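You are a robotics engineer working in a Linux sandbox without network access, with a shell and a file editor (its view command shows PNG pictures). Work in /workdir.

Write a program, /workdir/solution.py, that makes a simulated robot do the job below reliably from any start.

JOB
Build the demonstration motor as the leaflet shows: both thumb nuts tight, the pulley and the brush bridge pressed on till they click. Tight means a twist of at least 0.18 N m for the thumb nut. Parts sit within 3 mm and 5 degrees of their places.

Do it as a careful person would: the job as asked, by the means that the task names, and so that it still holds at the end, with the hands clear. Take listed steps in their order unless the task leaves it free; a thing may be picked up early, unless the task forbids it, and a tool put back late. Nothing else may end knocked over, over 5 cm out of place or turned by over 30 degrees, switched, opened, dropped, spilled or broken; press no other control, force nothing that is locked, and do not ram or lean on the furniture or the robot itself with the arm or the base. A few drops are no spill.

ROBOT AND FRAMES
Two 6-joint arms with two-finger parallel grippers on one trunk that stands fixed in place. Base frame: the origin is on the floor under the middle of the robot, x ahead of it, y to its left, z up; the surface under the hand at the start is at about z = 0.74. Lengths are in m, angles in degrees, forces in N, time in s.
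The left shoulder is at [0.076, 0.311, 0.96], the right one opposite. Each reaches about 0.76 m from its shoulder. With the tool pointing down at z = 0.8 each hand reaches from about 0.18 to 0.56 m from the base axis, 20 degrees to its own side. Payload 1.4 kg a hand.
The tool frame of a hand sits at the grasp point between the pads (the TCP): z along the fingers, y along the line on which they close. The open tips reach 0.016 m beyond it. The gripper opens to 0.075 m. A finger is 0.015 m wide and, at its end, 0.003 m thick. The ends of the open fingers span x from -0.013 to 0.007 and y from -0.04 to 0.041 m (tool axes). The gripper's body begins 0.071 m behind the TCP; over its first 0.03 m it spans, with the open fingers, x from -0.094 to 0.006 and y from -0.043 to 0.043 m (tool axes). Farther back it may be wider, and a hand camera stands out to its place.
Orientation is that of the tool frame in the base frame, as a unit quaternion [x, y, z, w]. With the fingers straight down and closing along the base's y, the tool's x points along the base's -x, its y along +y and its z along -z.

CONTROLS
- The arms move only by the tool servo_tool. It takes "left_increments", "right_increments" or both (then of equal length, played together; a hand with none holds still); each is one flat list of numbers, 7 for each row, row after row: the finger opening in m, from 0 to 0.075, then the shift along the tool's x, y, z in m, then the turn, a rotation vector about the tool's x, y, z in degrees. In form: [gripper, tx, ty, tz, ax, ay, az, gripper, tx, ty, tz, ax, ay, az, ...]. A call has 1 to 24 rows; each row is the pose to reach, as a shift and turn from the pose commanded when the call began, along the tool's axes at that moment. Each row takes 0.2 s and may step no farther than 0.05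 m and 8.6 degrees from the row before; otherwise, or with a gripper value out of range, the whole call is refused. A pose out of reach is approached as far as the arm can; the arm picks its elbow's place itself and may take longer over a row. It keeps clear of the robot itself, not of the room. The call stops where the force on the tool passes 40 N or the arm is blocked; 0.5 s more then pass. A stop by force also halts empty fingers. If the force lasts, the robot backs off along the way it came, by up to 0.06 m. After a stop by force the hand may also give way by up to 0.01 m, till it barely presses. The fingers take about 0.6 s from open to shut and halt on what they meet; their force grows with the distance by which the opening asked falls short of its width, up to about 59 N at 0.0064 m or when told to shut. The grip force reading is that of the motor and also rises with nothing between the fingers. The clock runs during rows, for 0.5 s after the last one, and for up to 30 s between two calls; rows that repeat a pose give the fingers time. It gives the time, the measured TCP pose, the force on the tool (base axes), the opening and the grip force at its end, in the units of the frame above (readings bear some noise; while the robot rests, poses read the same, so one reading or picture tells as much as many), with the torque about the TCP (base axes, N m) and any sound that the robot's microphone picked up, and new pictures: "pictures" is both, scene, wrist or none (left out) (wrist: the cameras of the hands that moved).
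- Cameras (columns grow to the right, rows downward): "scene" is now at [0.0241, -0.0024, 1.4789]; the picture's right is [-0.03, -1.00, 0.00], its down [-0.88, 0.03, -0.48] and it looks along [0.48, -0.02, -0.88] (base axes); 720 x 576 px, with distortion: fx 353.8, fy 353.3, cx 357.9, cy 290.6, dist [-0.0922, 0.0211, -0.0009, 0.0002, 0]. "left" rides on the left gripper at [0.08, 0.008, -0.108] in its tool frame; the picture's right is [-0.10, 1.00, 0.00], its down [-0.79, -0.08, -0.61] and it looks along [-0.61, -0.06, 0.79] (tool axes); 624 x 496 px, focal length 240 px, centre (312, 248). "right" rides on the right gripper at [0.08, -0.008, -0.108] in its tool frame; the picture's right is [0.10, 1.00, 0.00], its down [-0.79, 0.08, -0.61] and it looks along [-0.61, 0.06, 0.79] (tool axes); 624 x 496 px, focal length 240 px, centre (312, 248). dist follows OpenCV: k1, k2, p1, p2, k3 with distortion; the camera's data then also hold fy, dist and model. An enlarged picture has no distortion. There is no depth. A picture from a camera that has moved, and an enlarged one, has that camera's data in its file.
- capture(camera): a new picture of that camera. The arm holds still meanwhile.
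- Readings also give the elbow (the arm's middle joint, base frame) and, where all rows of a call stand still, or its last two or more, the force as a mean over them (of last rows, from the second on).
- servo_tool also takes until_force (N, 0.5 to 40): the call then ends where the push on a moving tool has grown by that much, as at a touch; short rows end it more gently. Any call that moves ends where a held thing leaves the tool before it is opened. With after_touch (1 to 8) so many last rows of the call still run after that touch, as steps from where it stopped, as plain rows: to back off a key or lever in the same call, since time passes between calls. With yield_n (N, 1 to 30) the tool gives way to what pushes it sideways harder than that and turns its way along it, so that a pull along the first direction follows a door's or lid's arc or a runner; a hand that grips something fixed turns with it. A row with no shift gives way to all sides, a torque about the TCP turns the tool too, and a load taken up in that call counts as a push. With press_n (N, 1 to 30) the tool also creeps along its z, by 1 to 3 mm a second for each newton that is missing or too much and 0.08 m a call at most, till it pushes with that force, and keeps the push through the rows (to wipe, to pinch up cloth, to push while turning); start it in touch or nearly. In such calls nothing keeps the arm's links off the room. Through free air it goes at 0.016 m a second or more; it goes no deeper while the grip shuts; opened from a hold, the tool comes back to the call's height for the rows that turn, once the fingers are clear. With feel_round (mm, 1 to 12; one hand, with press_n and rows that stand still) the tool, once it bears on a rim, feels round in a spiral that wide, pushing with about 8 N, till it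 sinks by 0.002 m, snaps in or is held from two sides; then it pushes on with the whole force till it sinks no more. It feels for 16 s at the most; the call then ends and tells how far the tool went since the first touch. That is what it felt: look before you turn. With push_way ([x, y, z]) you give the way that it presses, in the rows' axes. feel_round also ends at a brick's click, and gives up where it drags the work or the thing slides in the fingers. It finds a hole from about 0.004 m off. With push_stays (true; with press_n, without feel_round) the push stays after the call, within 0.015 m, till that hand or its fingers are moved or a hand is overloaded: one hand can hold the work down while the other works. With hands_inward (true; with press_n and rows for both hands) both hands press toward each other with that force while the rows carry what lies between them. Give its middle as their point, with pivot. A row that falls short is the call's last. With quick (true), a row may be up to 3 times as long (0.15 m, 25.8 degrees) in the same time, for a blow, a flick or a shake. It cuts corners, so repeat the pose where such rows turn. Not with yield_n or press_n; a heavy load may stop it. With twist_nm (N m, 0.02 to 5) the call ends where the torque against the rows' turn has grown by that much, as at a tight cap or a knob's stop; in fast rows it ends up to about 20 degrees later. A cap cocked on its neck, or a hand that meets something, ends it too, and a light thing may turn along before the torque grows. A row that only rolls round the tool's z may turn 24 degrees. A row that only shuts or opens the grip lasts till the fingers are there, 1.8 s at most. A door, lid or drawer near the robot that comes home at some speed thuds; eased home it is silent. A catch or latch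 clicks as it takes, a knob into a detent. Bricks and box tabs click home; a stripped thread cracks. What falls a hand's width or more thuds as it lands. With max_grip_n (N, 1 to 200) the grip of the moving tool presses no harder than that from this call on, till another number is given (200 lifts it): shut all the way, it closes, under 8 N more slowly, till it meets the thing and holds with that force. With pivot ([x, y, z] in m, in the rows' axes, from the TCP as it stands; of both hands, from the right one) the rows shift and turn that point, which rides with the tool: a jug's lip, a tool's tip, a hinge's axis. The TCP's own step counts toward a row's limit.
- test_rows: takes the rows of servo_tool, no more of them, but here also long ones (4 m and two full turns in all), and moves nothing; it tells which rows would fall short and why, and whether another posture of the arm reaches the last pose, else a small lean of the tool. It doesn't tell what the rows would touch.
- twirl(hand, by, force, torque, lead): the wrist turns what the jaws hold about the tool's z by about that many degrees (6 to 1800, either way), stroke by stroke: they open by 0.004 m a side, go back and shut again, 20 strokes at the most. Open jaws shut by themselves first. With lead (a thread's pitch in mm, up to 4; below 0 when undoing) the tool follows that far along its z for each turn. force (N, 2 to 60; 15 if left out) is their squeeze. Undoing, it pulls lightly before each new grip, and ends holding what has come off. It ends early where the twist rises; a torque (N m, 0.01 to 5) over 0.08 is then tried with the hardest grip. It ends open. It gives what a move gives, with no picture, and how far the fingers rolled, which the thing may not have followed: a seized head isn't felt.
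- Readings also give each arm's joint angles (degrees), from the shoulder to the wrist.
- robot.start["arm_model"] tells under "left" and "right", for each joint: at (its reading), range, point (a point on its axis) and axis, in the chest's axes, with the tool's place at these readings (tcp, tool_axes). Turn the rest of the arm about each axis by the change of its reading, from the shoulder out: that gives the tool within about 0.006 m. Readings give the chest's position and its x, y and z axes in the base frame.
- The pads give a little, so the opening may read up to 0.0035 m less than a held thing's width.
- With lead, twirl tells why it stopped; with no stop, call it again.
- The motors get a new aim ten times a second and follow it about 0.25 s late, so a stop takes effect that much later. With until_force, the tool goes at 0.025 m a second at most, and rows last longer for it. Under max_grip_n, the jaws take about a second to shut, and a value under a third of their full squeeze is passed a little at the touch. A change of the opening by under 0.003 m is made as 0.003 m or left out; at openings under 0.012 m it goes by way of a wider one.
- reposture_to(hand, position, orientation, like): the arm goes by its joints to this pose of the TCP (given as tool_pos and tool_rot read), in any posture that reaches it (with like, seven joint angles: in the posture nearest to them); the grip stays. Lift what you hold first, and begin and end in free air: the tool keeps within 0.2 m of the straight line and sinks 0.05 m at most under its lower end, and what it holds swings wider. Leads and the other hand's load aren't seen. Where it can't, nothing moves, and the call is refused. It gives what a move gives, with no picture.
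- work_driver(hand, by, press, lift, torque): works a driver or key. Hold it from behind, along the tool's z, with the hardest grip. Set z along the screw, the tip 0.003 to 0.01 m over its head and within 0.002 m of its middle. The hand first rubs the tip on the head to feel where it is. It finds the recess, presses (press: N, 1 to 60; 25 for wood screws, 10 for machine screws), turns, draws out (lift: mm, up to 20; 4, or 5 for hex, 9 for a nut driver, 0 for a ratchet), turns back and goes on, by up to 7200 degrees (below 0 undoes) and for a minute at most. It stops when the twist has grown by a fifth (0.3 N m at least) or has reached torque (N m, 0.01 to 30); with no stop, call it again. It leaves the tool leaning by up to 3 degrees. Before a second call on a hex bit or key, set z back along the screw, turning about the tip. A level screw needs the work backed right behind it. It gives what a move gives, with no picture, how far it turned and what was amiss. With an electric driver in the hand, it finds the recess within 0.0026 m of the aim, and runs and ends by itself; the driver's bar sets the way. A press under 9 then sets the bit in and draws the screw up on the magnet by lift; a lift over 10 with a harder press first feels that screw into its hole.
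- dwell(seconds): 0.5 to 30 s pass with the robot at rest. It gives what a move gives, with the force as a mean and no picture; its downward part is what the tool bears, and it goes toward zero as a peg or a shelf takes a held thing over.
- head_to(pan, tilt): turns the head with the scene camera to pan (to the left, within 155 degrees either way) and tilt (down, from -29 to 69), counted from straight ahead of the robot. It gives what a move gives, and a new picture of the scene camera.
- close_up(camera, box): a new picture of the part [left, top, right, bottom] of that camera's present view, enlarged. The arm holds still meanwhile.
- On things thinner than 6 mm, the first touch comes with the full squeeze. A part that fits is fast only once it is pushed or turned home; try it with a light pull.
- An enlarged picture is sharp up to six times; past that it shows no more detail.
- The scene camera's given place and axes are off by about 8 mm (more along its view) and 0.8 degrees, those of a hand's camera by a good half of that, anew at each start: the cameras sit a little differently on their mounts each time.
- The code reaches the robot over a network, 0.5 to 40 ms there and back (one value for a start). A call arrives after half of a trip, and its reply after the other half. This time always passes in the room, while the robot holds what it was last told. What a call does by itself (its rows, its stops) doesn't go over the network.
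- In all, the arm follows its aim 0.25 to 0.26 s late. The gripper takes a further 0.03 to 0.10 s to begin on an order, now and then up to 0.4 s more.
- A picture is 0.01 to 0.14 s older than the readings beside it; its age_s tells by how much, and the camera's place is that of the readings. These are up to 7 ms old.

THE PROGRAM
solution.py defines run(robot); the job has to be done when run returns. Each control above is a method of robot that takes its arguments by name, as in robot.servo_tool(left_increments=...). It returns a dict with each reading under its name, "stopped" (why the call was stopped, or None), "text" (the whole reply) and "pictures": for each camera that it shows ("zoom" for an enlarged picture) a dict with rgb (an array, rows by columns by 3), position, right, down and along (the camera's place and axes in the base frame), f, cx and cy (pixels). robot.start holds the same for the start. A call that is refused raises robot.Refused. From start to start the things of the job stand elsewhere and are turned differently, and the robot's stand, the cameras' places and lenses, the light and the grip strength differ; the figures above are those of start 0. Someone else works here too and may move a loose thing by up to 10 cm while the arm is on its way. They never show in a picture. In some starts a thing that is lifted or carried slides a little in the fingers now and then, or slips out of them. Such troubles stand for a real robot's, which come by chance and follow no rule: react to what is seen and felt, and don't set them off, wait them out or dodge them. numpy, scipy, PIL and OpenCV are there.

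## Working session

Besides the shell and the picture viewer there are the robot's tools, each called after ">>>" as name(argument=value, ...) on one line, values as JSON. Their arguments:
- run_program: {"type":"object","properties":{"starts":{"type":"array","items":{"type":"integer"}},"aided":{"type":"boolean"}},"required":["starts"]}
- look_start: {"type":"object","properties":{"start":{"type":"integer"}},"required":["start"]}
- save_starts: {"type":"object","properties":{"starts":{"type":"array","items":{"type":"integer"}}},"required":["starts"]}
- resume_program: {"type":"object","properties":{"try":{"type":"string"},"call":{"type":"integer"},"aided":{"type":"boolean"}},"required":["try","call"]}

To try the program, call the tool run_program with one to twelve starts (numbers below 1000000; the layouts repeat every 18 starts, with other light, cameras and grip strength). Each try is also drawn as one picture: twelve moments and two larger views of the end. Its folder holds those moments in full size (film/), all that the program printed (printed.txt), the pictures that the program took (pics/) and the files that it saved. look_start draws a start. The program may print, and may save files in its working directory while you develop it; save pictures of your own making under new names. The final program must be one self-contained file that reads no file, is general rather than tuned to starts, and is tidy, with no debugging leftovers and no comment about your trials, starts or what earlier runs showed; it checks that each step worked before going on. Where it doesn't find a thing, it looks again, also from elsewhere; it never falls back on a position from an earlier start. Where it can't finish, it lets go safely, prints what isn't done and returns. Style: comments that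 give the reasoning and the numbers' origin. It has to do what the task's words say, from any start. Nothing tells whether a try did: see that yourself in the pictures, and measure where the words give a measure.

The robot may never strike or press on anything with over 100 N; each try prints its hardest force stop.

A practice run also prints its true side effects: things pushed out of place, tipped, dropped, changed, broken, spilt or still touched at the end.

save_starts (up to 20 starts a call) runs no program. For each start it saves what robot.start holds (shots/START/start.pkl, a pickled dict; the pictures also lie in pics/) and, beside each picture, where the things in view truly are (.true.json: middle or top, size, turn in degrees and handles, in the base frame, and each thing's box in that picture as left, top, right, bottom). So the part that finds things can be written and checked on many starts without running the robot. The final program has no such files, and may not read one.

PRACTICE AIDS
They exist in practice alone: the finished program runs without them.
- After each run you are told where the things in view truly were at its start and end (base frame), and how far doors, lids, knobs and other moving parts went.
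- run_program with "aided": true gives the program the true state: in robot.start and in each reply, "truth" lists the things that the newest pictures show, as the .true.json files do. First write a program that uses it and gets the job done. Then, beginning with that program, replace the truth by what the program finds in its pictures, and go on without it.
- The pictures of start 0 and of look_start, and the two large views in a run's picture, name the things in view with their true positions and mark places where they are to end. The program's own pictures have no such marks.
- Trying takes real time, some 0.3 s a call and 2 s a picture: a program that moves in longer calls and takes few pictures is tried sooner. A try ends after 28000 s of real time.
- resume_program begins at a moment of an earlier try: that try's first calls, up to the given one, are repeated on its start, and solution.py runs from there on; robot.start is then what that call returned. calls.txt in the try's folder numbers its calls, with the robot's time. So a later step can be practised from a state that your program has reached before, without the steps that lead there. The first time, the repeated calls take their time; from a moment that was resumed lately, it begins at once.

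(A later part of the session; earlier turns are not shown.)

```bash
cd /workdir; cat src/i_job.py src/j_base.py
```

```text
# ---------------------------------------------------------------- taking parts up and setting them down

class Seat:
    """A part's place on the base (mm). It comes in against the direction out: entry is how far
    from its place it first meets the base, and clear how far it is free of everything."""

    def __init__(self, name, kind, place, entry, clear, R=np.eye(4), out=UP):
        self.name, self.kind, self.T = name, kind, pose(np.array(place) * MM) @ R
        self.entry, self.clear, self.out = entry * MM, clear * MM, np.array(out, float)


ALONG = rot('y', 90)
ENDS = (('commutator', -POST_X), ('pulley', POST_X))
BAR_TOP = POST_TOP + 12
# In the leaflet's order.
SEATS = ([Seat('post at the %s end' % end, POST, (x, 0, 0), STUD_TOP, 96) for end, x in ENDS]
         + [Seat('armature', ARMATURE, (0, 0, AXIS_Z), 6.6, 48, ALONG)]
         + [Seat('bar at the %s end' % end, BAR, (x, 0, POST_TOP), STUD_TOP - POST_TOP, 44) for end, x in ENDS]
         + [Seat('thumb nut at the %s end' % end, NUT, (x, ROD_Y, BAR_TOP), STUD_TOP - BAR_TOP, 34) for end, x in ENDS]
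         + [Seat('pulley', PULLEY, (86.2, 0, AXIS_Z), 13.3, 38, ALONG, (1, 0, 0)),
            Seat('red magnet', RED, (POCKET_X, -POCKET_Y, 0), POCKET_TOP, 92),
            Seat('blue magnet', BLUE, (POCKET_X, POCKET_Y, 0), POCKET_TOP, 92),
            Seat('brush bridge', BRIDGE, (PIN_X, 0, 0), PIN_TOP, 98)])
# How a part may rest on the table between two grips: first as it is wanted, then on the way there.
RESTS = {POST: (np.eye(4), ALONG), BAR: (np.eye(4), ALONG), NUT: (np.eye(4), ALONG), PULLEY: (ALONG, np.eye(4)), ARMATURE: (ALONG,),
         RED: (np.eye(4), rot('x', 90)), BLUE: (np.eye(4), rot('x', 90)), BRIDGE: (np.eye(4), ALONG)}


class Handler(Cell):
    """Takes parts up, sees how they lie in the hand and sets them down."""

    def __init__(self, robot):
        super().__init__(robot)
        self.reserved = []                              # poses that the base is still to pass through

    # ---- planning

    def spots(self, arm, part, count):
        """Level places, on the table or a board, with room round them and in an arm's easy reach."""
        world, radius = self.world, part.kind.radius
        P = np.array([(x, y, TABLE) for x in np.arange(0.2, 0.54, 0.02) for y in np.arange(-0.6, 0.6, 0.02)])
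        P = P[world.on_table(P, radius + 0.015)]
        rim = np.c_[circle(min(radius, 0.045) + 0.008, 12), np.zeros(12)]
        under = np.array([world.ground(P + d) for d in rim])
        P[:, 2] = under[0]
        P = P[(np.ptp(under, axis=0) == 0) & (under[0] < PLATE)]
        room = np.full(len(P), 0.2)
        for shape, T in world.bodies([part]) + [(BASE.shape, T) for T in self.reserved]:
            room = np.minimum(room, -depth_in(shape, apply(inv(T), P + 0.01 * UP)) - radius)
        reach = np.hypot(P[:, 0] - 0.06, P[:, 1] - 0.3 * SIDE[arm.hand])
        merit = np.minimum(room, 0.06) - 8 * (reach - 0.37) ** 2 - 0.03 * np.linalg.norm(P - part.middle, axis=1)
        chosen = []
        for i in np.argsort(-merit):
            if room[i] > 0.012 and reach[i] < 0.52 and len(chosen) < count and all(np.linalg.norm(P[i] - c) > 0.07 for c in chosen):
                chosen.append(P[i])
        return chosen

    def rests(self, part, spots):
        """Poses in which a part can rest at these spots, each with the rank of its attitude."""
        kind, found = part.kind, []
        for P in spots:
            for rank, R in enumerate(RESTS[kind]):
                upright = R[2, 2] > 0.9
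                for yaw in range(0, 1 if upright and kind.round else 180 if upright else 360, 30):
                    T = rot('z', yaw) @ R @ pose(-kind.middle)
                    found.append((shifted(T, P - UP * apply(T, kind.shape.P)[:, 2].min()), rank))
        return found

    def seat_site(self, arm, part, seat):
        base = self.world.base.T
        site = Site(self, arm, part, base @ seat.T, base[:3, :3] @ seat.out * seat.clear, 1.5 if part.kind is PULLEY else 6)
        if part.kind is NUT:                            # only a hand that stands in line with the stud can turn it
            site.costs[[hold.lean != 0 for hold in site.holds]] = np.inf
        return site

    def nearer_arm(self, part):
        return self.arms[int(part.middle[1] < 0)]

    def plan(self, part, seat=None, regrips=True):
        """The cheapest chain of moves that brings a part to its seat or, with none, out of the way."""
        arm, best = self.nearer_arm(part), None
        for arms, counts in ((self.arms, (0, 0)), ([arm], (2,)), (self.arms, (4, 4)))[0 if seat else 1:3 if regrips else 1]:
            rests = self.rests(part, [P for a, count in zip(arms, counts) if count for P in self.spots(a, part, count)])
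            sites = [[Site(self, a, part, T) for T in [part.T] + [T for T, _ in rests]] + ([self.seat_site(a, part, seat)] if seat else [])
                     for a in arms]
            ends = [np.inf] * (len(rests) + 1) + [0] if seat else [np.inf] + [2.5 * rank for _, rank in rests]
            best = cheapest_chain(sites, ends, best[0] - 0.3 if best else 20) or best
            if best and best[0] < (3.3 if not rests else 9):
                break
        return best

    # ---- doing

    def sight(self, arm, part):
        """Fits a part in the hand camera's picture. Returns its pose, or None, and how much lower the
        table seems to this arm: at full stretch the hand is up to a centimetre higher than reckoned."""
        kind, world = part.kind, self.world
        picture, hand = arm.look(part.middle, kind.radius + 0.025).picture, arm.shape(camera=False)
        found, drop = Fit(None, -1), 0.0
        for wide, higher in itertools.product((False, True), (0.002, 0.009)):
            if found.support < (0.87 if higher < 0.005 and not lies_flat(kind, part.T if found.T is None else found.T) else GOOD_FIT):
                view = View(picture, shifted(arm.T, higher * UP) @ arm.mount, arm.white)
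                world.extra = [(hand, shifted(arm.T, higher * UP))]
                if part.on_base is not None:
                    new = fit(kind.shape, part.T, [view], world.bodies([part]), 0.008 if wide else 0.004)
                else:
                    new = world.near(part, view, part.middle, 0.015) if wide else world.refine(part, part.T, view)
                if new.support > found.support:
                    found, drop, best = new, higher, view
        world.extra = []
        note('sight', best, [(kind.shape, found.T)], kind.name, '%.2f' % found.support, drop, six(found.T @ inv(aligned(kind, part.T, found.T)))[3:], ((apply(found.T, kind.middle) - part.middle) / MM).round(1))
        if found.support < FAIR_FIT:
            return None, drop
        sunk = 0.0 if part.on_base is not None else np.clip(world.rested(kind, found.T, found.T[:3, 3] + 9 * UP)[2, 3] - found.T[2, 3], -0.005, 0.008)
        return shifted(found.T, sunk * UP), drop + sunk

    def pick(self, arm, part, grip):
        """Grips a part and lifts it. Returns False if a close look calls for a new plan."""
        kind, hold, world, self.trying = part.kind, grip.hold, self.world, grip.T
        self.park(*(other for other in self.arms if other is not arm))
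        if abs(arm.opening - grip.opening) > 0.002:
            arm.grip(grip.opening)
        self.travel(arm, shifted(grip.T, 0.05 * way_out(grip.T)))
        T, drop = self.sight(arm, part)
        if T is None:
            part.T = part.on_base = None
            raise Trouble('the %s is not where it was' % kind.name)
        like = grip.T @ inv(hold.G)
        world.put(part, T)
        moved, T = apart(kind, T, like), part.T
        options = squared(kind, T) @ turns(kind) if kind.round and abs(T[2, 2]) < 0.9 else [aligned(kind, T, like)]
        G = min((S @ hold.G for S in options), key=lambda S: gap(S, grip.T)[1])
        upended = kind.flips and T[:3, 2] @ like[:3, 2] < 0
        if upended or gap(G, grip.T)[1] > 12 or moved > 0.018 or not arm.reaches(G, -2) or \
                moved > 0.01 and not Site(self, arm, part, T, holds=[hold]).rate(hold, G):
            log('REPLAN', kind.name, round(moved / MM, 1), round(gap(G, grip.T)[1], 1), upended)
            return False
        tips = apply(G, arm.shape().corners)
        lift = max(0.0, (world.ground(tips, plate=False) + 0.0015 - tips[:, 2]).max())
        G, aim = shifted(G, -drop * UP), shifted(G, (lift - drop) * UP)
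        arm.approach(aim, way_out(G), 0.028, 0.018, 0.009, 0)
        if 0.002 < gap(arm.T, aim)[0] and (arm.T - aim)[2, 3] > 0.0015:
            arm.move(shifted(aim, -0.0005 * UP))
        if gap(arm.T, aim)[0] > 0.005:
            raise Trouble('the fingers met something beside the %s' % kind.name)
        width = arm.grip(0.0)
        log('pick', arm.hand, kind.name, 'lean', hold.lean, 'w %.1f/%.1f' % (width / MM, hold.width / MM), six(inv(G) @ arm.T), 'drop %.1f' % (drop / MM), arm.force)
        part.on_base = None
        if abs(width - hold.width) > 0.004:
            part.T = None
            raise Trouble('the fingers missed the %s' % kind.name)
        # Closing centres the part and squares it to the pads.
        closed = inv(arm.T) @ G
        middle = apply(closed, PADS)
        arm.grasp = pose(middle * (1, 0, 1), level(closed[:3, 1], (0, 1, 0))) @ pose(-middle) @ closed @ inv(hold.G)
        arm.load, arm.hold, arm.bias, part.held = part, hold, BIAS, True
        arm.move(shifted(arm.T, self.way_off(part)))
        self.inspect(arm, 0.003)
        return True

    def way_off(self, part):
        """The shift that lifts a part, or takes it off the rods, the pins or the shaft that it hangs on."""
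        base = self.world.base.T
        for seat in SEATS:
            off = apply(inv(base), part.middle) - apply(seat.T, seat.kind.middle)
            along = off @ seat.out
            if seat.kind is part.kind and np.linalg.norm(off - along * seat.out) < 0.006 and -0.005 < along < seat.entry + 0.003:
                return base[:3, :3] @ seat.out * (seat.clear - along)
        return 0.05 * UP

    def inspect(self, arm, spread=0.001):
        """Measures how the load lies in the fingers: within about spread (m) of how it was taken to
        lie, unless the picture clearly says that it has slid or pivoted."""
        kind = arm.load.kind
        if arm.width < arm.hold.width - 0.006:
            arm.lose_load()
            raise Trouble('the %s slipped out of the fingers' % kind.name)
        picture = arm.look(apply(arm.T @ arm.grasp, kind.middle), kind.radius + 0.012).picture
        view = View(picture, arm.mount, arm.white)
        others = [(arm.shape(camera=False), np.eye(4))] + [(shape, inv(arm.T) @ T) for shape, T in self.world.bodies()]

        def tried(guess, reach, spread):
            return fit(kind.shape, guess, [view], others, reach, (guess, (spread, 0.0005, spread, 1.5, 2000 * spread, 1.5)))
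        found = tried(arm.grasp, 0.003, spread)
        enough = found.support + 0.08
        for slid, pivoted in itertools.product((0, 0.005, 0.01), (0, 10, -10, 22, -22)):
            if found.support < 0.76:
                new = tried(pose(PADS - slid * arm.T[2, :3] * (1, 0, 1)) @ rot('y', pivoted) @ pose(-PADS) @ arm.grasp, 0.005, 0.003)
                found = new if new.support > max(enough, found.support) else found
        note('held', view, [(kind.shape, found.T)] + others, kind.name, '%.2f' % found.support, found.count, six(pose(apply(found.T, kind.middle) - apply(arm.grasp, kind.middle), (found.T @ inv(arm.grasp))[:3, :3])))
        if found.support > 0.5:
            arm.grasp = found.T
        elif found.count > 0.1 * len(kind.shape.P):
            raise Trouble('the %s doesn\'t lie in the fingers as it should' % kind.name)

    def release(self, arm, opening):
        """Opens the fingers on a part that rests, and draws them off it."""
        part = arm.load
        arm.follow([arm.q], bear=0)
        part.T, part.held, arm.load, arm.bias = arm.T @ arm.grasp, False, None, BIAS
        part.top = part.T[:3, 2]
        arm.grip(opening)
        self.rise(arm)

    def rise(self, arm, height=0.045):
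        start = arm.T
        for shift in (height * way_out(start), 0.5 * height * way_out(start), -height * start[:3, 2]):
            if arm.reaches(shifted(start, shift), min(-2, arm.spare(start) - 1)):
                arm.move(shifted(start, shift))
                if gap(arm.T, start)[0] < 0.5 * np.linalg.norm(shift):
                    raise Trouble('the %s hand doesn\'t come free' % arm.hand)
                return

    def set_down(self, arm, grip):
        part, T, self.trying = arm.load, grip.T @ inv(grip.hold.G), grip.T
        self.travel(arm, shifted(T, 0.03 * UP) @ inv(arm.grasp))
        self.inspect(arm)
        G, stalled = T @ inv(arm.grasp), 0
        arm.approach(G, UP, 0.016, 0.006)
        for _ in range(9):                              # down till the table holds it back, also against 4 N
            height = (arm.T - G)[2, 3]
            arm.move(shifted(G, (height - 0.005) * UP), push=-2 * stalled * UP, bear=0.7)
            stalled = stalled + 1 if height - (arm.T - G)[2, 3] < 0.0025 else 0
            if stalled == 2:
                break
        log('down', six(pose(-T[:3, 3]) @ arm.T @ arm.grasp @ inv(T) @ pose(T[:3, 3])), arm.force)
        self.release(arm, grip.opening)
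        part.T = T

    def shift(self, move):
        """Carries a part from one rest to another."""
        here, take, _, leave = move
        if self.pick(here.arm, here.part, take):
            self.set_down(here.arm, leave)

    def put_aside(self, part):
        for _ in range(4):
            before, plan = part.middle, self.plan(part)
            if plan is None:
                raise Trouble('the %s is in the way and can\'t be gripped' % part.kind.name)
            log('ASIDE', part.kind.name, '%.1f' % plan[0], len(plan[1]))
            self.shift(plan[1][0])
            if np.linalg.norm(part.middle - before) > 0.02:
                return

    def put_back(self, arm):
        """Sets the load down in any way that it can rest, as it now lies in the fingers."""
        part = arm.load
        part.T, held = arm.T @ arm.grasp, [Hold(inv(arm.grasp), arm.hold.width, 0, 0)]
        grips = [Site(self, arm, part, T, 0.03 * UP, holds=held).grip(0) for T, _ in self.rests(part, self.spots(arm, part, 3))]
        grips = [grip for grip in grips if grip]
        if not grips:
            raise Trouble('there is no place to set the %s down' % part.kind.name)
        self.set_down(arm, min(grips, key=lambda grip: grip.cost))


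# ---------------------------------------------------------------- bringing the base within reach

def working_poses():
    """For each step, the hand that does it and tool poses (in the base's frame) of which it needs one."""
    def tool(x, y, z, yaws, tilts=(-15, 0, 15), rolls=(0,)):
        return [pose(np.array([x, y, z]) * MM) @ rot('x', roll) @ rot('z', yaw) @ DOWN @ rot('y', tilt)
                for yaw in yaws for tilt in tilts for roll in rolls]
    steps = [('left', tool(x, 0, 135, (0, 180))) for _, x in ENDS]
    steps += [('left', tool(x, ROD_Y, 85, (yaw, yaw + 180), (0,))) for _, x in ENDS for yaw in (0, 60, 120)]
    steps += [('right', tool(POCKET_X, y, 135, (90, 270))) for y in (-POCKET_Y, POCKET_Y)]
    steps += [('right', tool(POCKET_X, 0, 110, (0, 180))), ('right', tool(PIN_X, 0, 165, (0, 180)))]
    steps += [('right', tool(130, 0, 58, (0,), (0, 15), (-30, 0, 30)) + tool(135, 0, 55, (180,), (-40, -52), (-30, 0, 30)))]
    return [(hand, np.array(poses)) for hand, poses in steps]


class Mover(Handler):
    """The base often stands beyond where a hand can work on it from above, so it is drawn nearer."""

    def ease(self, B):
        """How handy each of these poses of the base is: the degrees left at the tightest step."""
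        arms = {arm.hand: arm for arm in self.arms}
        return np.min([arms[hand].spare(B[:, None] @ poses).max(1) for hand, poses in working_poses()], axis=0)

    def base_goal(self):
        """The handiest pose to which the base can slide straight, and the parts that lie in that way."""
        world, now = self.world, self.world.base.T
        goals = np.array([now] + [pose((x, y, PLATE)) @ rot('z', yaw_of(now) + a) for x in np.arange(0.28, 0.45, 0.015)
                                  for y in np.arange(-0.12, 0.12, 0.015) for a in range(-40, 41, 10)])
        ease = self.ease(goals)
        merit = np.minimum(ease, 24) - np.array([30 * d + 0.1 * a for d, a in (gap(now, B) for B in goals)])
        merit[0] += 4                                   # a small gain isn't worth a move
        rim = np.array([(x, y, -15) for x in np.linspace(-125, 125, 26) for y in (-65, 65)]
                       + [(x, y, -15) for x in (-125, 125) for y in np.linspace(-65, 65, 14)]) * MM
        fixed = world.boards + [b for b in (world.leaflet,) if b]
        loose = [part for part in world.parts if part.T is not None and part.on_base is None]

        def margin(B):
            P = apply(B, rim)
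            return min([0.01] + [-depth_in(shape, apply(inv(T), P)).max() for shape, T in fixed])

        def in_the_way(part, way):
            P = np.vstack([apply(inv(B) @ part.T, part.kind.shape.corners) for B in way])
            return (np.abs(P[:, :2]) - BASE.high[:2]).max(1).min() < 0.012
        best, least = (merit[0], [now], [part for part in loose if in_the_way(part, [now])]), min(0.008, margin(now) - 0.001)
        for i in np.argsort(-merit):
            if merit[i] <= best[0]:
                break
            way = [blend(now, goals[i], t) for t in np.linspace(0, 1, 9)]
            if world.on_table(apply(goals[i], rim), -0.01).all() and all(margin(B) >= least for B in way[::-1]):
                blockers = [part for part in loose if in_the_way(part, way)]
                best = max(best, (merit[i] - 2.5 * len(set(blockers) - set(best[2])), way, blockers), key=lambda b: b[0])
        log('GOAL', six(now).round(), six(best[1][-1]).round(), 'ease %.0f -> %.0f' % (ease[0], self.ease(best[1][-1][None])[0]), [p.kind.name for p in best[2]])
        return best[1:]

    def base_grip(self, goal):
        """A hand and its pose in the base's frame, with a fingertip down in each pocket."""
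        now, options = self.world.base.T, []
        for arm, yaw, tilt in itertools.product(self.arms, (0, 180), range(-35, 31, 5)):
            G = pose((POCKET_X * MM, 0, 0.0035 + 0.006 * abs(math.sin(math.radians(tilt))))) @ rot('z', yaw) @ DOWN @ rot('y', tilt) @ pose((0, 0, -0.016))
            spare = min(arm.spare(shifted(now @ G, 0.07 * UP)), *(arm.spare(blend(now, goal, t) @ G) for t in (0, 0.5, 1)))
            if spare > 2:
                room = min(self.room(arm, shifted(B @ G, 0.012 * UP), 0.066, [self.world.base] * (B is goal), far=0.004) for B in (now, goal))
                options.append((min(spare, 20) - 0.4 * abs(tilt + 5) + 5000 * room, room, arm, G))
        options = [option for option in options if option[1] > 0.0005]
        if not options:
            raise Trouble('no hand can grip the base')
        return max(options, key=lambda option: option[0])[2:]

    def drag(self, goal):
        """Slides the base by its pockets' walls. It takes about 9 N, or 5 N with half its weight
        lifted, which so soft an arm gives only by aiming far ahead."""
        world, start = self.world, self.world.base.T
        arm, G = self.base_grip(goal)
        self.park(*(other for other in self.arms if other is not arm))
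        arm.grip(0.066)
        self.travel(arm, shifted(start @ G, 0.07 * UP))
        seen = self.base_seen(arm, start[:3, 3])
        arm.approach(seen @ G, UP, 0.035, 0.024, 0.015, 0.007, 0)
        if gap(arm.T, seen @ G)[0] > 0.005 or abs(arm.grip(0.0) - 0.0505) > 0.004:
            raise Trouble('the fingers missed the base\'s pockets')
        pads, across = apply(inv(start) @ arm.T, PADS), start[:3, 1] @ arm.T[:3, 1]
        G, force, span = inv(start) @ arm.T, 5.0, 0.09          # span: the lever of the friction under it

        def base():
            y = arm.T[:3, 1] * across
            turned = rot('z', math.degrees(math.atan2(-y[0], y[1])))
            return shifted(turned, (apply(arm.T, PADS) - apply(turned, pads)) * (1, 1, 0) + PLATE * UP)

        def twist(A, B):
            return np.r_[(B - A)[:2, 3], span * math.radians(wrap(yaw_of(B) - yaw_of(A)))]
        whole = twist(start, goal)
        for _ in range(30):
            now = base()
            left = np.linalg.norm(twist(now, goal))
            log('drag', (twist(now, goal) / MM).round(), force, six(inv(now @ G) @ arm.T).round(1), arm.force)
            if left < 0.007:
                break
            aim = blend(start, goal, min(1.0, (twist(start, now) @ whole / np.linalg.norm(whole) + 0.025) / np.linalg.norm(whole)))
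            step = twist(now, aim)
            way = unit(step)
            arm.move(aim @ G, 0.04, push=np.r_[force * way[:2], 6, 0, 0, force * span * way[2]])
            share = twist(now, base()) @ way / np.linalg.norm(step)
            force = round(min(11.0, max(1.0, force + np.clip(2 * (0.7 - share), -1.5, 1.0))), 1)
        arm.follow([arm.q] * 2)
        world.move_base(base())
        arm.grip(0.066)
        self.rise(arm, 0.07)
        self.park(arm)
        self.locate_base()

    def fetch_base(self):
        for _ in range(5):
            self.reserved, blockers = self.base_goal()
            if blockers:
                self.put_aside(blockers[0])
            elif len(self.reserved) > 1:
                self.drag(self.reserved[-1])
            else:
                break
        self.reserved = []

    def base_seen(self, arm, P):
        """The base's pose as this arm's camera tells it, from a picture round a point."""
        world, view = self.world, arm.look(P, 0.12)
        others = world.bodies([world.base]) + [(arm.shape(camera=False), arm.T)]
        others += [(arm.load.kind.shape, arm.T @ arm.grasp)] if arm.load else []
        found = Fit(None, -1)
        for reach in (0.004, 0.008, 0.016):
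            if found.support < 0.72:
                prior = world.base.T, (reach, reach, 0.002, 0.6, 0.6, 500 * reach)
                found = max(found, fit(BASE.shape, world.base.T, [view], others, reach, prior), key=lambda f: f.support)
        note('base', view, [(BASE.shape, found.T)] + others, '%.2f' % found.support, found.count, six(inv(world.base.T) @ found.T))
        if found.support < 0.55:
            raise Trouble('the base is not where it was')
        if gap(found.T, world.base.T)[0] > 0.003 or gap(found.T, world.base.T)[1] > 1.5:
            world.move_base(found.T)
        return found.T
```

```bash
cd /workdir; cat src/k_insert.py
```

```text
# ---------------------------------------------------------------- putting a part in its seat

class Insertion:
    """Brings the part in a hand along its line into its seat. Each look measures the part and the
    base with the same camera, so the arm's own errors drop out, all but a millimetre or two."""

    # What to do each time that the part sticks: wiggle it, look again, or set it on anew so many mm aside.
    REMEDIES = ('wiggle', 'look', 'wiggle', (1.3, 0), (-1.3, 0), (0, 1.3), (0, -1.3), 'wiggle', (2.4, 0), (-2.4, 0), (0, 2.4), (0, -2.4))

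    def __init__(self, cell, arm, seat, place):
        self.cell, self.arm, self.seat, self.place = cell, arm, seat, place     # place: the seat, turned as suits the grip
        self.aside = np.zeros(3)
        self.aim(cell.world.base.T)

    def aim(self, base):
        self.base, self.G, self.out = base, base @ self.place @ inv(self.arm.grasp), base[:3, :3] @ self.seat.out
        self.nose = apply(inv(self.G) @ base, self.seat.T[:3, 3])       # what enters first, in the tool's frame

    def look(self):
        self.cell.inspect(self.arm)
        self.aim(self.cell.base_seen(self.arm, apply(self.cell.world.base.T, self.seat.T[:3, 3])))

    def left(self):
        return (apply(self.arm.T, self.nose) - apply(self.G, self.nose)) @ self.out

    def at(self, left):
        return shifted(self.G, left * self.out + self.aside)

    def state(self):
        return np.r_[(apply(self.arm.T, self.nose) - apply(self.G, self.nose)) @ self.cell.world.base.T[:3, :3] / MM, np.degrees(rotvec(self.arm.T @ inv(self.G))) @ self.cell.world.base.T[:3, :3]].round(1)

    def line_up(self):
        """From clear of everything to 3 mm before the first touch."""
        arm, entry, self.aside = self.arm, self.seat.entry, np.zeros(3)
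        self.look()
        if not (arm.reaches(self.G, -2) and arm.reaches(self.at(self.left()), -2)):
            raise Trouble('the %s lies badly in the fingers' % self.seat.kind.name)
        arm.move(self.at(self.left() - 0.004), learn=True)
        if self.left() > entry + 0.04:                  # magnets and bridge pass close by the armature
            self.trim(0.001)
        arm.approach(self.G, self.out, *np.arange(self.left() - 0.008, entry + 0.02, -0.016), entry + 0.014, entry + 0.009)
        self.look()
        arm.approach(self.G, self.out, entry + 0.005)
        self.trim(0.0007)
        log('lined', self.state())

    def trim(self, within):
        for _ in range(3):
            beside, change = self.arm.steer(self.at(0), self.nose, self.out)
            if beside < within and np.abs(change).max() < 0.6:
                break
            self.arm.follow([self.arm.q + 0.8 * change])

    def feed(self, depth, tries=len(REMEDIES), near=0.0):
        """Goes on till no more than depth (m) is left, pushing with about 4 N at most; within near
        (m) of its seat it tries only three remedies. Returns whether it got there."""
        arm, stuck = self.arm, 0
        for _ in range(45):
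            before = self.left()
            if before < depth or stuck > (3 if before < near else tries) or arm.steer(self.G, self.nose, self.out)[0] > 0.007:
                break
            if stuck:
                remedy = self.REMEDIES[stuck - 1]
                if remedy == 'wiggle' and self.seat.kind is PULLEY and before > self.seat.entry - 0.003:
                    remedy = 0, 0                       # no weight holds it to the shaft's end, so it would only stray
                before += self.free(remedy, before)
                stuck = 0 if before - self.left() > 0.0012 else stuck + 1
            else:
                remedy, step = '', min(0.012 if before < self.seat.entry - 0.014 else 0.005, before + 0.003)
                arm.move(self.at(before - step), 0.03, bear=1.0 - 0.5 * (before < near))
                stuck = int(before - self.left() < 0.45 * step)
                if not stuck and self.left() > self.seat.entry + 0.001:
                    self.trim(0.0008)
            log('  feed', remedy, stuck, self.state(), arm.force)
        return self.left() < max(depth, near)

    def free(self, remedy, left):
        """Tries to free a part that sticks. Returns by how much a new look has changed what is left."""
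        arm, change = self.arm, 0.0
        if remedy == 'wiggle':
            arm.wiggle(arm.steer(self.at(0), self.nose, self.out, 0.001)[1], self.nose, self.out, 1.3, 0.15, 2.5)
            return change
        if remedy == 'look':
            self.look()
            change, remedy = self.left() - left, (0, 0)
        # A picture tells least along the camera's line of sight, so that way is tried first.
        first = unit(np.cross(self.G[:3, 1], self.out))
        self.aside = (remedy[0] * first + remedy[1] * np.cross(self.out, first)) * MM
        arm.move(self.at(left + change + 0.0035), 0.03)
        if self.left() > self.seat.entry + 0.0005:
            self.trim(0.0008)
        arm.move(self.at(left + change - 0.004), 0.015)
        return change

    def back_off(self):
        for pull in (0, 0, 2, 4, 6):
            if self.left() < self.seat.clear - 0.006:
                self.arm.move(self.at(self.seat.clear), 0.04, push=pull * self.out)
        self.arm.follow([self.arm.q])

    def lower(self):
        """Seats a part that only has to rest in its place. The last millimetres it finds by its weight."""
        if not self.feed(0.0012, near=0.0065 if self.seat.kind is ARMATURE else 0.0045):
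            return False
        self.arm.move(self.at(min(self.left(), 0.001) - 0.003), bear=0)
        log('  home', self.state(), self.arm.force)
        return True

    def press(self, most):
        """Pushes harder and harder, up to most (N), till the part clicks home, which takes about 15 N.
        A level push of 14 N would slide the base, so from 12 N on the hand also bears down."""
        arm = self.arm
        for force in range(4, most + 1, 2):
            before = self.left()
            push = -force * self.out - max(0, 1.2 * (force - 12)) * (1 - self.out[2]) * UP
            stopped = arm.send(arm.commands([arm.joints_for(self.at(before - d)) for d in (0.001, 0.002, 0.002)], push, 1)[0])
            log('  press', force, self.state(), arm.force, arm.clicked)
            if stopped and not arm.load:
                raise Trouble('the %s slipped out of the fingers' % self.seat.name)
            if arm.clicked or stopped or force > 8 and before - self.left() > 0.004:
                break
        arm.follow([arm.q] * 3)


class Wrench:
    """Turns a thumb nut about its stud, stroke by stroke, with the fingers straight down."""

    TOOL = pose((0, 0, 0.021)) @ DOWN                   # fingertips 5 mm over the bar: on the nut's head, high or low
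    WIDE = 0.048                                        # 11 mm a side clear of the nut

    def __init__(self, arm, seat, base, tool=TOOL):
        self.arm, self.seat, self.base, self.tool = arm, seat, base, tool
        # The longest run of yaws in reach, clockwise from above, in which the wrist rolls one way.
        yaws = np.arange(0, -720, -15)
        poses = np.array([self.at(yaw) for yaw in yaws])
        fine = np.minimum(arm.spare(poses), arm.spare(shifted(poses, 0.03 * UP))) > 4
        runs = [list(yaws[i:i + n]) for n in range(15, 0, -2) for i in range(24) if fine[i:i + n].all()]
        self.yaws = max(runs, key=lambda run: (len(run), min(arm.spare(self.at(yaw)) for yaw in run)), default=[])

    def at(self, yaw):
        return self.base @ self.seat.T @ rot('z', yaw) @ self.tool

    def yaw(self):
        """The hand's yaw, counted as those of the stroke are."""
        middle = np.mean(self.yaws)
        return middle - wrap(yaw_of(self.at(middle) @ inv(self.arm.T)))

    def turn(self, yaws, push=0.0, **how):
        """Turns through these yaws while it pushes down (N). Returns whether the twist stopped it."""
        arm = self.arm
        commands, _ = arm.commands([arm.joints_for(self.at(yaw)) for yaw in yaws], -push * UP, 0)
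        stopped = arm.send(commands + commands[-1:], quick=True, **how)
        log('  turn', round(self.yaw() - yaws[-1], 1), six(inv(self.at(self.yaw())) @ arm.T), arm.force, arm.torque, 'w %.1f' % (arm.width / MM), stopped)
        if stopped and 'torque grew' not in stopped:
            raise Trouble('the %s arm was stopped: %s' % (arm.hand, stopped))
        return bool(stopped)

    def go_back(self):
        self.arm.grip(self.WIDE)
        if self.arm.unsure:
            self.arm.restate()
        self.turn([yaw for yaw in self.yaws[::-1] if yaw > self.yaw() + 5] or self.yaws[:1])

    def take_hold(self, force):
        if abs(self.arm.grip(0.0, force) - 0.025) > 0.003:
            raise Trouble('the fingers don\'t close on the %s' % self.seat.name)

    def run_down(self):
        """Spins the nut down in a light grip, which slips before it can do harm."""
        for stroke in range(2 + int(2700 / np.ptp(self.yaws))):
            self.take_hold(12)
            stopped = self.turn(self.yaws[1:], 2.0 * (stroke < 2), twist_nm=0.08)
            self.go_back()
            if stopped:
                return

    def draw_tight(self, torque):
        """Turns on in the hardest grip till three readings of the twist average this torque (N m).
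        Each step is so short that even a nut that stood fast would get only 0.12 N m more."""
        arm, twists = self.arm, [0, 0, 0]
        self.take_hold(200)
        aim = self.yaw()
        while len(twists) < 45 and aim > self.yaws[-1] and (len(twists) < 15 or max(twists[-6:]) > 0.08):
            aim -= math.degrees(np.clip(torque + 0.12 - max(arm.torque[2], np.mean(twists[-2:])), 0, 0.4) / STIFF[5])
            arm.follow([arm.joints_for(self.at(aim))])
            twists.append(arm.torque[2])
            log('  tight', torque, round(self.yaw() - aim, 2), round(self.yaw() - self.yaws[0], 1), six(inv(self.at(self.yaw())) @ arm.T)[:3], arm.force, arm.torque, 'w %.1f' % (arm.width / MM))
            if np.mean(twists[-3:]) > torque and min(twists[-3:]) > torque - 0.05:
                return True
        return False
```

```bash
cd /workdir; cat src/l_build.py; cat exp/t7.py; cat exp/t1.py; cat exp/t6.py; cat exp/ed.py
```

```text
# ---------------------------------------------------------------- building the motor

TIGHT = 0.32        # N m as read: the 0.18 that is asked, and 0.14 that the joints' friction may add to the reading


class Builder(Mover):
    def fit_part(self, seat):
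        """One step of the leaflet; after a trouble it goes on from where the part has got to."""
        part = next((part for part in self.world.parts if part.seat is seat), None) or self.mount(seat)
        if seat.kind is NUT and not part.fastened:
            self.tighten(part)
        if seat.kind is PULLEY and not part.fastened:
            self.squeeze(part)
        if seat.kind is BRIDGE and not part.fastened:
            self.unseat(part, seat.T)
        self.confirm(part)

    def mount(self, seat):
        """Takes a part to its seat, by way of other grips if need be."""
        world = self.world
        for _ in range(9):
            parts = [part for part in world.parts if part.kind is seat.kind and not part.seat]
            if all(part.T is None for part in parts):
                self.sweep(parts[0])
            parts = [part for part in parts if part.on_base is not None] or [part for part in parts if part.T is not None]
            t = time.process_time()
            plans = [plan for plan in (self.plan(part, seat, False) for part in parts) if plan and plan[0] < 3.3]
            for part in sorted(parts, key=lambda part: -part.T[2, 2]):
                plans = plans or [plan for plan in [self.plan(part, seat)] if plan]
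            part = min(plans, key=lambda plan: plan[0])[1][0][0].part if plans else parts[0]
            neighbour = self.leaning_on(part) if plans else self.hindering(part, seat)
            if neighbour:
                self.put_aside(neighbour)
                continue
            if not plans:
                self.fetch_base()
                raise Trouble('no grip brings the %s to its place' % seat.kind.name)
            cost, moves = min(plans, key=lambda plan: plan[0])
            log('PLAN', seat.name, '%.1f' % cost, [(a.arm.hand[0], g.hold.lean, round(g.hold.width / MM), round(g.cost, 1), round(h.cost, 1)) for a, g, b, h in moves], 'cpu %.1f' % (time.process_time() - t))
            here, take, _, leave = moves[0]
            if len(moves) > 1:
                self.shift(moves[0])
            elif self.pick(here.arm, part, take):
                self.insert(here.arm, seat, leave)
                return part
        raise Trouble('the %s can\'t be brought to its place' % seat.kind.name)

    def loose(self, but):
        return [part for part in self.world.parts if part is not but and part.T is not None and part.on_base is None]

    def leaning_on(self, part):
        for other in self.loose(part) if lies_flat(part.kind, part.T, 10) else ():
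            if other.kind is not ARMATURE and not lies_flat(other.kind, other.T, 10) and clearance(part.body, other.body) < 0.002:
                return other

    def hindering(self, part, seat):
        """A loose part without which there would be a plan, or else a close neighbour."""
        place = seat.kind.shape, self.world.base.T @ seat.T
        others = sorted(self.loose(part), key=lambda other: min(clearance(part.body, other.body, 0.2), 0.6 * clearance(place, other.body, 0.3)))
        for other in others[:4]:
            T, other.T = other.T, None
            plan, other.T = self.plan(part, seat), T
            if plan:
                return other
        return next((other for other in others if clearance(part.body, other.body, 0.06) < 0.05), None)

    def insert(self, arm, seat, grip):
        part, base, self.trying = arm.load, self.world.base.T, grip.T
        place = inv(base) @ grip.T @ inv(grip.hold.G)
        if part.kind is NUT:                            # it goes on with the wrist turned back for the first stroke
            wrench = Wrench(arm, seat, base, inv(arm.grasp))
            if len(wrench.yaws) < 7:
                raise Trouble('the nut lies badly in the fingers')
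            place = seat.T @ rot('z', wrench.yaws[0])
        job = Insertion(self, arm, seat, place)
        self.travel(arm, job.at(seat.clear))
        for _ in range(4):
            job.line_up()
            if self.start_nut(job, wrench) if part.kind is NUT else self.press_on(job) if part.kind in (PULLEY, BRIDGE) else job.lower():
                part.seat, part.on_base, part.fastened = seat, seat.T, arm.clicked and part.kind in (PULLEY, BRIDGE)
                self.release(arm, Wrench.WIDE if part.kind is NUT else grip.opening)
                part.fastened &= arm.clicked
                return self.world.move_base(self.world.base.T)
            log('BACK OFF')
            job.back_off()
        raise Trouble('the %s won\'t go in' % seat.name)

    def press_on(self, job):
        job.arm.clicked = False
        if not job.feed(job.seat.entry - 0.005):
            return False
        mark(self, 'press_' + job.seat.kind.name)
        job.feed(0.002, 3)
        job.press(18 if job.seat.kind is PULLEY else 22)
        return True

    def squeeze(self, part):
        """Presses the pulley home between the fingers, one on its face and one behind its post, which
        can't slide the base. If even that gives no click, it has to go on the other way round."""
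        base, wide = self.world.base.T, 0.056
        places = [pose((0.0805, y, z)) @ rot('z', yaw) @ DOWN @ rot('y', tilt) @ pose((0, 0, -0.016))
                  for y, z in ((-0.013, 0.046), (-0.006, 0.058)) for yaw in (90, 270) for tilt in range(-45, 46, 15)]
        options = [(min(arm.spare(base @ G), arm.spare(shifted(base @ G, 0.04 * UP))), arm, G) for arm in self.arms for G in places]
        options = [(min(spare, 15) + 3000 * self.room(arm, base @ G, wide, far=0.004), arm, G) for spare, arm, G in options if spare > 3]
        if options:
            _, arm, G = max(options, key=lambda option: option[0])
            self.park(*(other for other in self.arms if other is not arm))
            arm.grip(wide)
            self.travel(arm, shifted(base @ G, 0.04 * UP))
            G, arm.clicked = self.base_seen(arm, part.middle) @ G, False
            arm.approach(G, UP, 0.025, 0.015, 0.007, 0)
            if gap(arm.T, G)[0] > 0.005:
                raise Trouble('the fingers met something beside the pulley')
            for force in (25, 45):
                if not arm.clicked:
                    arm.grip(0.0, force)
                    log('  squeeze', force, arm.width, arm.clicked, six(inv(G) @ arm.T))
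            part.fastened = arm.clicked
            arm.grip(wide)
            self.rise(arm)
        if not part.fastened:
            self.unseat(part, part.seat.T @ twins(PULLEY)[2])

    def start_nut(self, job, wrench):
        """Sets the nut on its stud and gives it a first turn; a light pull tells if the thread has caught."""
        arm = job.arm
        if not job.feed(job.seat.entry - 0.001, 7):
            return False
        arm.move(job.at(job.left() - 0.003), 0.03)
        log('  on stud', job.state(), arm.force)
        wrench.base, wrench.tool = job.base, pose(job.left() * UP) @ inv(arm.grasp)
        wrench.turn(wrench.yaws[1:], 3.0, twist_nm=0.15)
        height = arm.T[2, 3]
        arm.move(shifted(arm.T, 0.006 * UP), 0.03)
        log('  pull', round((arm.T[2, 3] - height) / MM, 1), arm.force)
        if arm.T[2, 3] - height < 0.003:
            return True
        wrench.tool = pose(0.015 * UP) @ wrench.tool
        arm.move(wrench.at(wrench.yaw()))
        wrench.turn(wrench.yaws[::-1])
        return False

    def tighten(self, part):
        seat, world = part.seat, self.world
        wrench = max((Wrench(arm, seat, world.base.T) for arm in self.arms), key=lambda w: len(w.yaws) + 4 * (w.arm is self.nearest(part)))
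        if len(wrench.yaws) < 5:
            raise Trouble('no hand can turn the %s' % seat.name)
        arm, start = wrench.arm, wrench.yaws[0]
        self.park(*(other for other in self.arms if other is not arm))
        if arm.opening != Wrench.WIDE:
            arm.grip(Wrench.WIDE)
        self.travel(arm, shifted(wrench.at(start), 0.035 * UP))
        wrench.base, found = self.examine(arm, part)
        if found.support < 0.45:
            self.unseat(part, None)
        arm.approach(wrench.at(start), UP, 0.02, 0.008, 0)
        mark(self, 'nut_%d' % SEATS.index(seat))
        for _ in range(3):
            if not part.fastened:
                wrench.run_down()
                part.fastened = wrench.draw_tight(TIGHT)
                wrench.go_back()
        self.rise(arm)
        if not part.fastened:
            raise Trouble('the %s doesn\'t get tight' % seat.name)

    def nearest(self, part):
        return min(self.arms, key=lambda arm: np.linalg.norm(arm.T[:3, 3] - part.middle))

    def examine(self, arm, part):
        """The base's pose and the fit of a part in its seat, as this arm's camera sees them."""
        kind, seat, world = part.kind, part.seat, self.world
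        base = self.base_seen(arm, part.middle)
        view = arm.look(part.middle, kind.radius + 0.015, arm.white)
        others = [(shape, base @ inv(world.base.T) @ T) for shape, T in world.bodies([part])] + [(arm.shape(camera=False), arm.T)]
        found = Fit(None, -1)
        for out in (0, 0.004, 0.009):
            if found.support < 0.8:
                guess = shifted(base @ seat.T, base[:3, :3] @ seat.out * out)
                new = fit(kind.shape, guess, [view], others, 0.003, (guess, (0.002, 0.002, 0.002, 3, 3, 20 if kind.round else 3)))
                new = world.judge(kind, new, view, others)
                found = new if new.support > found.support + 0.04 else found
        note('seated', view, [(kind.shape, found.T)] + others, kind.name, '%.2f' % found.support, found.count, (apply(inv(base) @ found.T, kind.middle) - apply(seat.T, kind.middle)).round(4) / MM, six(inv(base) @ found.T @ inv(seat.T))[3:])
        return base, found

    def vantages(self, part):
        """Arms and poses from which to look at a part on the base, each from another side."""
        options = [(arm, self.viewpoint(arm, part.middle, 0.19, yaw, tilt)) for arm in self.arms for tilt in (10, -15) for yaw in range(0, 360, 30)]
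        options = [(arm, T) for arm, T in options if arm.reaches(T, 5) and self.room(arm, T) > 0.02]
        P, others, chosen = apply(part.T, part.kind.shape.filling), self.world.bodies([part]), []
        for arm, T in sorted(options, key=lambda o: hidden((o[1] @ o[0].mount)[:3, 3], P, others).mean() + 0.3 * gap(o[0].T, o[1])[0]):
            if all(gap(T, S)[1] > 50 for _, S in chosen):
                chosen.append((arm, T))
        return chosen[:2]

    def confirm(self, part):
        """Measures how a part sits, and looks from other sides before it believes bad news."""
        kind, seat, arm, seen = part.kind, part.seat, self.nearest(part), []
        views = [(arm, None)] * int(np.linalg.norm(arm.T[:3, 3] - part.middle) < 0.13)
        for arm, T in itertools.chain(views, (view for _ in [0] for view in self.vantages(part))):
            if T is not None:
                self.park(*(other for other in self.arms if other is not arm))
                self.travel(arm, T)
            base, found = self.examine(arm, part)
            if found.support > 0.55:
                sits = aligned(kind, inv(base) @ found.T, seat.T)
                off = apply(sits, kind.middle) - apply(seat.T, kind.middle)
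                if off @ seat.out < 0.0022 and np.linalg.norm(off) < 0.0035 and gap(sits, seat.T)[1] < 4:
                    return
                seen.append(sits)
        self.unseat(part, seen[-1] if seen else None)

    def unseat(self, part, on_base):
        name = part.seat.name
        part.seat, part.on_base, part.T, part.fastened = None, on_base, None, False
        self.world.move_base(self.world.base.T)
        part.top = UP if on_base is None else part.T[:3, 2]
        raise Trouble('the %s doesn\'t sit in its place' % name)

    # ---- the whole job

    def prepare(self):
        self.first_look()
        for arm in self.arms:
            self.calibrate(arm, 4)
            self.park(arm)

    def let_go(self):
        """Sets down whatever is held, and draws the empty hands up."""
        for arm in self.arms:
            if arm.load and arm.width < arm.hold.width - 0.006:
                arm.lose_load()
            if arm.load:
                arm.load.T = arm.T @ arm.grasp
                arm.move(shifted(arm.T, self.way_off(arm.load)))
                self.put_back(arm)
            elif arm.T[2, 3] < 0.9:
                arm.follow([arm.q])
                if arm.opening == 0:
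                    arm.grip(min(OPEN, arm.width + 0.012))
                self.rise(arm, 0.06)

    def persist(self, step, *args):
        """Does a step; after a trouble it frees the hands, looks afresh and tries again."""
        for attempt in range(7):
            try:
                if attempt:
                    self.let_go()
                    if step != self.prepare:
                        self.look_again()
                return step(*args)
            except (Trouble, self.robot.Refused) as trouble:
                last = trouble
                if self.trying is not None:
                    self.shunned.append(self.trying)
                self.trying = None
                print('Trying again:', trouble)
                log('TROUBLE', trouble)
        raise Trouble(last)

    def build(self):
        self.persist(self.prepare)
        mark(self, 'cal')
        self.persist(self.fetch_base)
        mark(self, 'base')
        for seat in SEATS:
            self.shunned = []
            self.persist(self.fit_part, seat)
            mark(self, str(SEATS.index(seat)))
        for seat in SEATS:                              # the magnets alone stand loose, so they are checked once more
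            if seat.kind in (RED, BLUE):
                self.persist(self.fit_part, seat)
        self.park()
        log('DONE')
import os,sys,glob; os.chdir('/tmp'); exec(open('/workdir/solution.py').read())
def load(f):
    d=pickle.load(open(f,'rb')); d['rgb']=cv2.imread(f[:-4]+'.png')[:,:,::-1]; return View(d,None,d['r']['white']),d['r']
KINDS=[BASE,ARMATURE,RED,BLUE,POST,POST,PULLEY,BAR,BAR,NUT,NUT]
def groups():
    out=[]
    for run in sorted(glob.glob('/workdir/runs/025_start*')):
        g=None
        for l in open(run+'/log.txt'):
            if l.startswith('pick'): g=[] if ' bridge ' in l else None; out.append((run[-7:],g)) if g is not None else 0
            if g is not None and '_held bridge' in l:
                v,r=load(run+'/'+l.split()[0]+'.pkl'); T=r['things']
                if len(T)>=13: g.append((l.split()[0][:4],v,T[0],[(make_hand(25.5,False),T[1])]+[(k.shape,S) for k,S in zip(KINDS,T[2:])]))
    return [(n,g) for n,g in out if g]
def bridge(bev=1.2,zb=66.5,lb=0.3,yi=12,t=8,top=80,w=26,front=True,z0=0,brush=None,tl=None):
    s=Shape(2.5); tl=tl or t
    s.box(-t,t,-w,w,zb,top,bevel=bev)
    n=len(s.rows)
    if not front:
        for r in s.rows: r[12]=0
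    for k in (-1,1):
        s.box(-tl,tl,*sorted((k*yi,k*w)),z0,zb+1.5,bevel=lb,ends=(0,))
        if brush: s.box(-brush[0],brush[0],*sorted((k*brush[1],k*(yi+1))),brush[2],brush[3])
        else: s.block(-4,4,k*7,k*12,45,56)
    return s.done()
if __name__=='__main__':
    G=groups(); print([(n,len(g)) for n,g in G])
    first=[g[0] for n,g in G]
    def score(**a):
        s=bridge(**a); return np.mean([fit(s,T,[v],o,0.002,(T,(.003,.001,.003,2,6,2)),0.5).support for _,v,T,o in first])
    P=dict(bev=1.2,zb=66.5,lb=0.3,yi=12,t=8,top=80,w=26,z0=0,front=False); best=score(**P); print(best)
    for it in range(2):
        for k,st in (('bev',.4),('zb',.4),('lb',.3),('yi',.2),('t',.3),('top',.4),('w',.2)):
            for d in (1,-1):
                for _ in range(4):
                    Q=dict(P); Q[k]=round(P[k]+d*st,2)
                    if Q[k]<0: break
                    s=score(**Q)
                    if s<=best+.001: break
                    best,P=s,Q
        print(best,P,flush=True)
import os,sys; os.chdir('/tmp'); exec(open('/workdir/solution.py').read())
def log(*a): print(*a)
class Fake: Refused=Exception; start=pickle.load(open('/workdir/shots/0/start.pkl','rb'))
rng=np.random.default_rng(0)
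for h in SIDE:
    for _ in range(200):
        q=rng.uniform([-60,-20,40,-60,40,-110],[60,60,120,80,140,110]); e=np.abs(ik(h,fk(h,q))-q).max()
        if e>1e-6 and slack(q)>0: print('ik',q,e)
for f in sys.argv[1:]:
    c=Builder(Fake); restore(c,'/workdir/runs/'+f); t=time.time(); way,bl=c.base_goal(); print('goal t',time.time()-t)
    if len(way)>1: arm,G=c.base_grip(way[-1]); print(arm.hand,six(G))
    c.world.move_base(way[-1])
    for seat in SEATS:
        part=[p for p in c.world.parts if p.kind is seat.kind and not p.seat][0]
        if part.T is None: continue
        t=time.time(); plan=c.plan(part,seat)
        print(seat.name,plan and ('%.1f'%plan[0],[(a.arm.hand[0],g.hold.lean,round(g.hold.width/MM),round(float(g.cost),1),round(float(h.cost),1)) for a,g,b,h in plan[1]]),'%.1fs'%(time.time()-t))
        part.seat=seat; part.on_base=seat.T; c.world.move_base(c.world.base.T)
import os,sys; os.chdir('/tmp'); exec(open('/workdir/solution.py').read())
def log(*a): print(*a)
class Fake: Refused=Exception; start=pickle.load(open('/workdir/shots/0/start.pkl','rb'))
def draw(c,way=()):
    im=np.full((420,700,3),255,np.uint8); w=c.world
    def px(P): return np.c_[350-P[:,1]*500,430-P[:,0]*500].astype(np.int32)
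    def hull(b,col,t=1): cv2.polylines(im,[cv2.convexHull(px(apply(b[1],b[0].corners)))],True,col,t)
    g=np.array([(x,y,0) for x in np.arange(0,.85,.01) for y in np.arange(-.7,.7,.01)])
    for u in px(g[w.on_table(g)]): cv2.circle(im,tuple(int(v) for v in u),1,(200,200,200))
    for b in w.boards: hull(b,(0,150,0))
    for b in w.bodies(): hull(b,(0,0,0))
    for B in way: hull((BASE.shape,B),(0,0,255))
    for k in (-1,1): cv2.circle(im,tuple(int(v) for v in px(np.array([[.06,.3*k,0]]))[0]),int(.467*500),(255,0,0))
    return im
if __name__=='__main__':
  for f in sys.argv[1:]:
    c=Builder(Fake); restore(c,'/workdir/runs/'+f); t=time.time(); way,bl=c.base_goal()
    cv2.imwrite('/tmp/lay_%s.png'%f.split('/')[0],draw(c,way[-1:]))
def sub(p,old,new):
    p='/workdir/src/'+p; s=open(p).read(); assert old in s,(p,old[:70]); open(p,'w').write(s.replace(old,new))
def between(p,a,b,new):
    p='/workdir/src/'+p; s=open(p).read(); i=s.index(a); j=s.index(b,i) if b else len(s); open(p,'w').write(s[:i]+new+s[j:])
```

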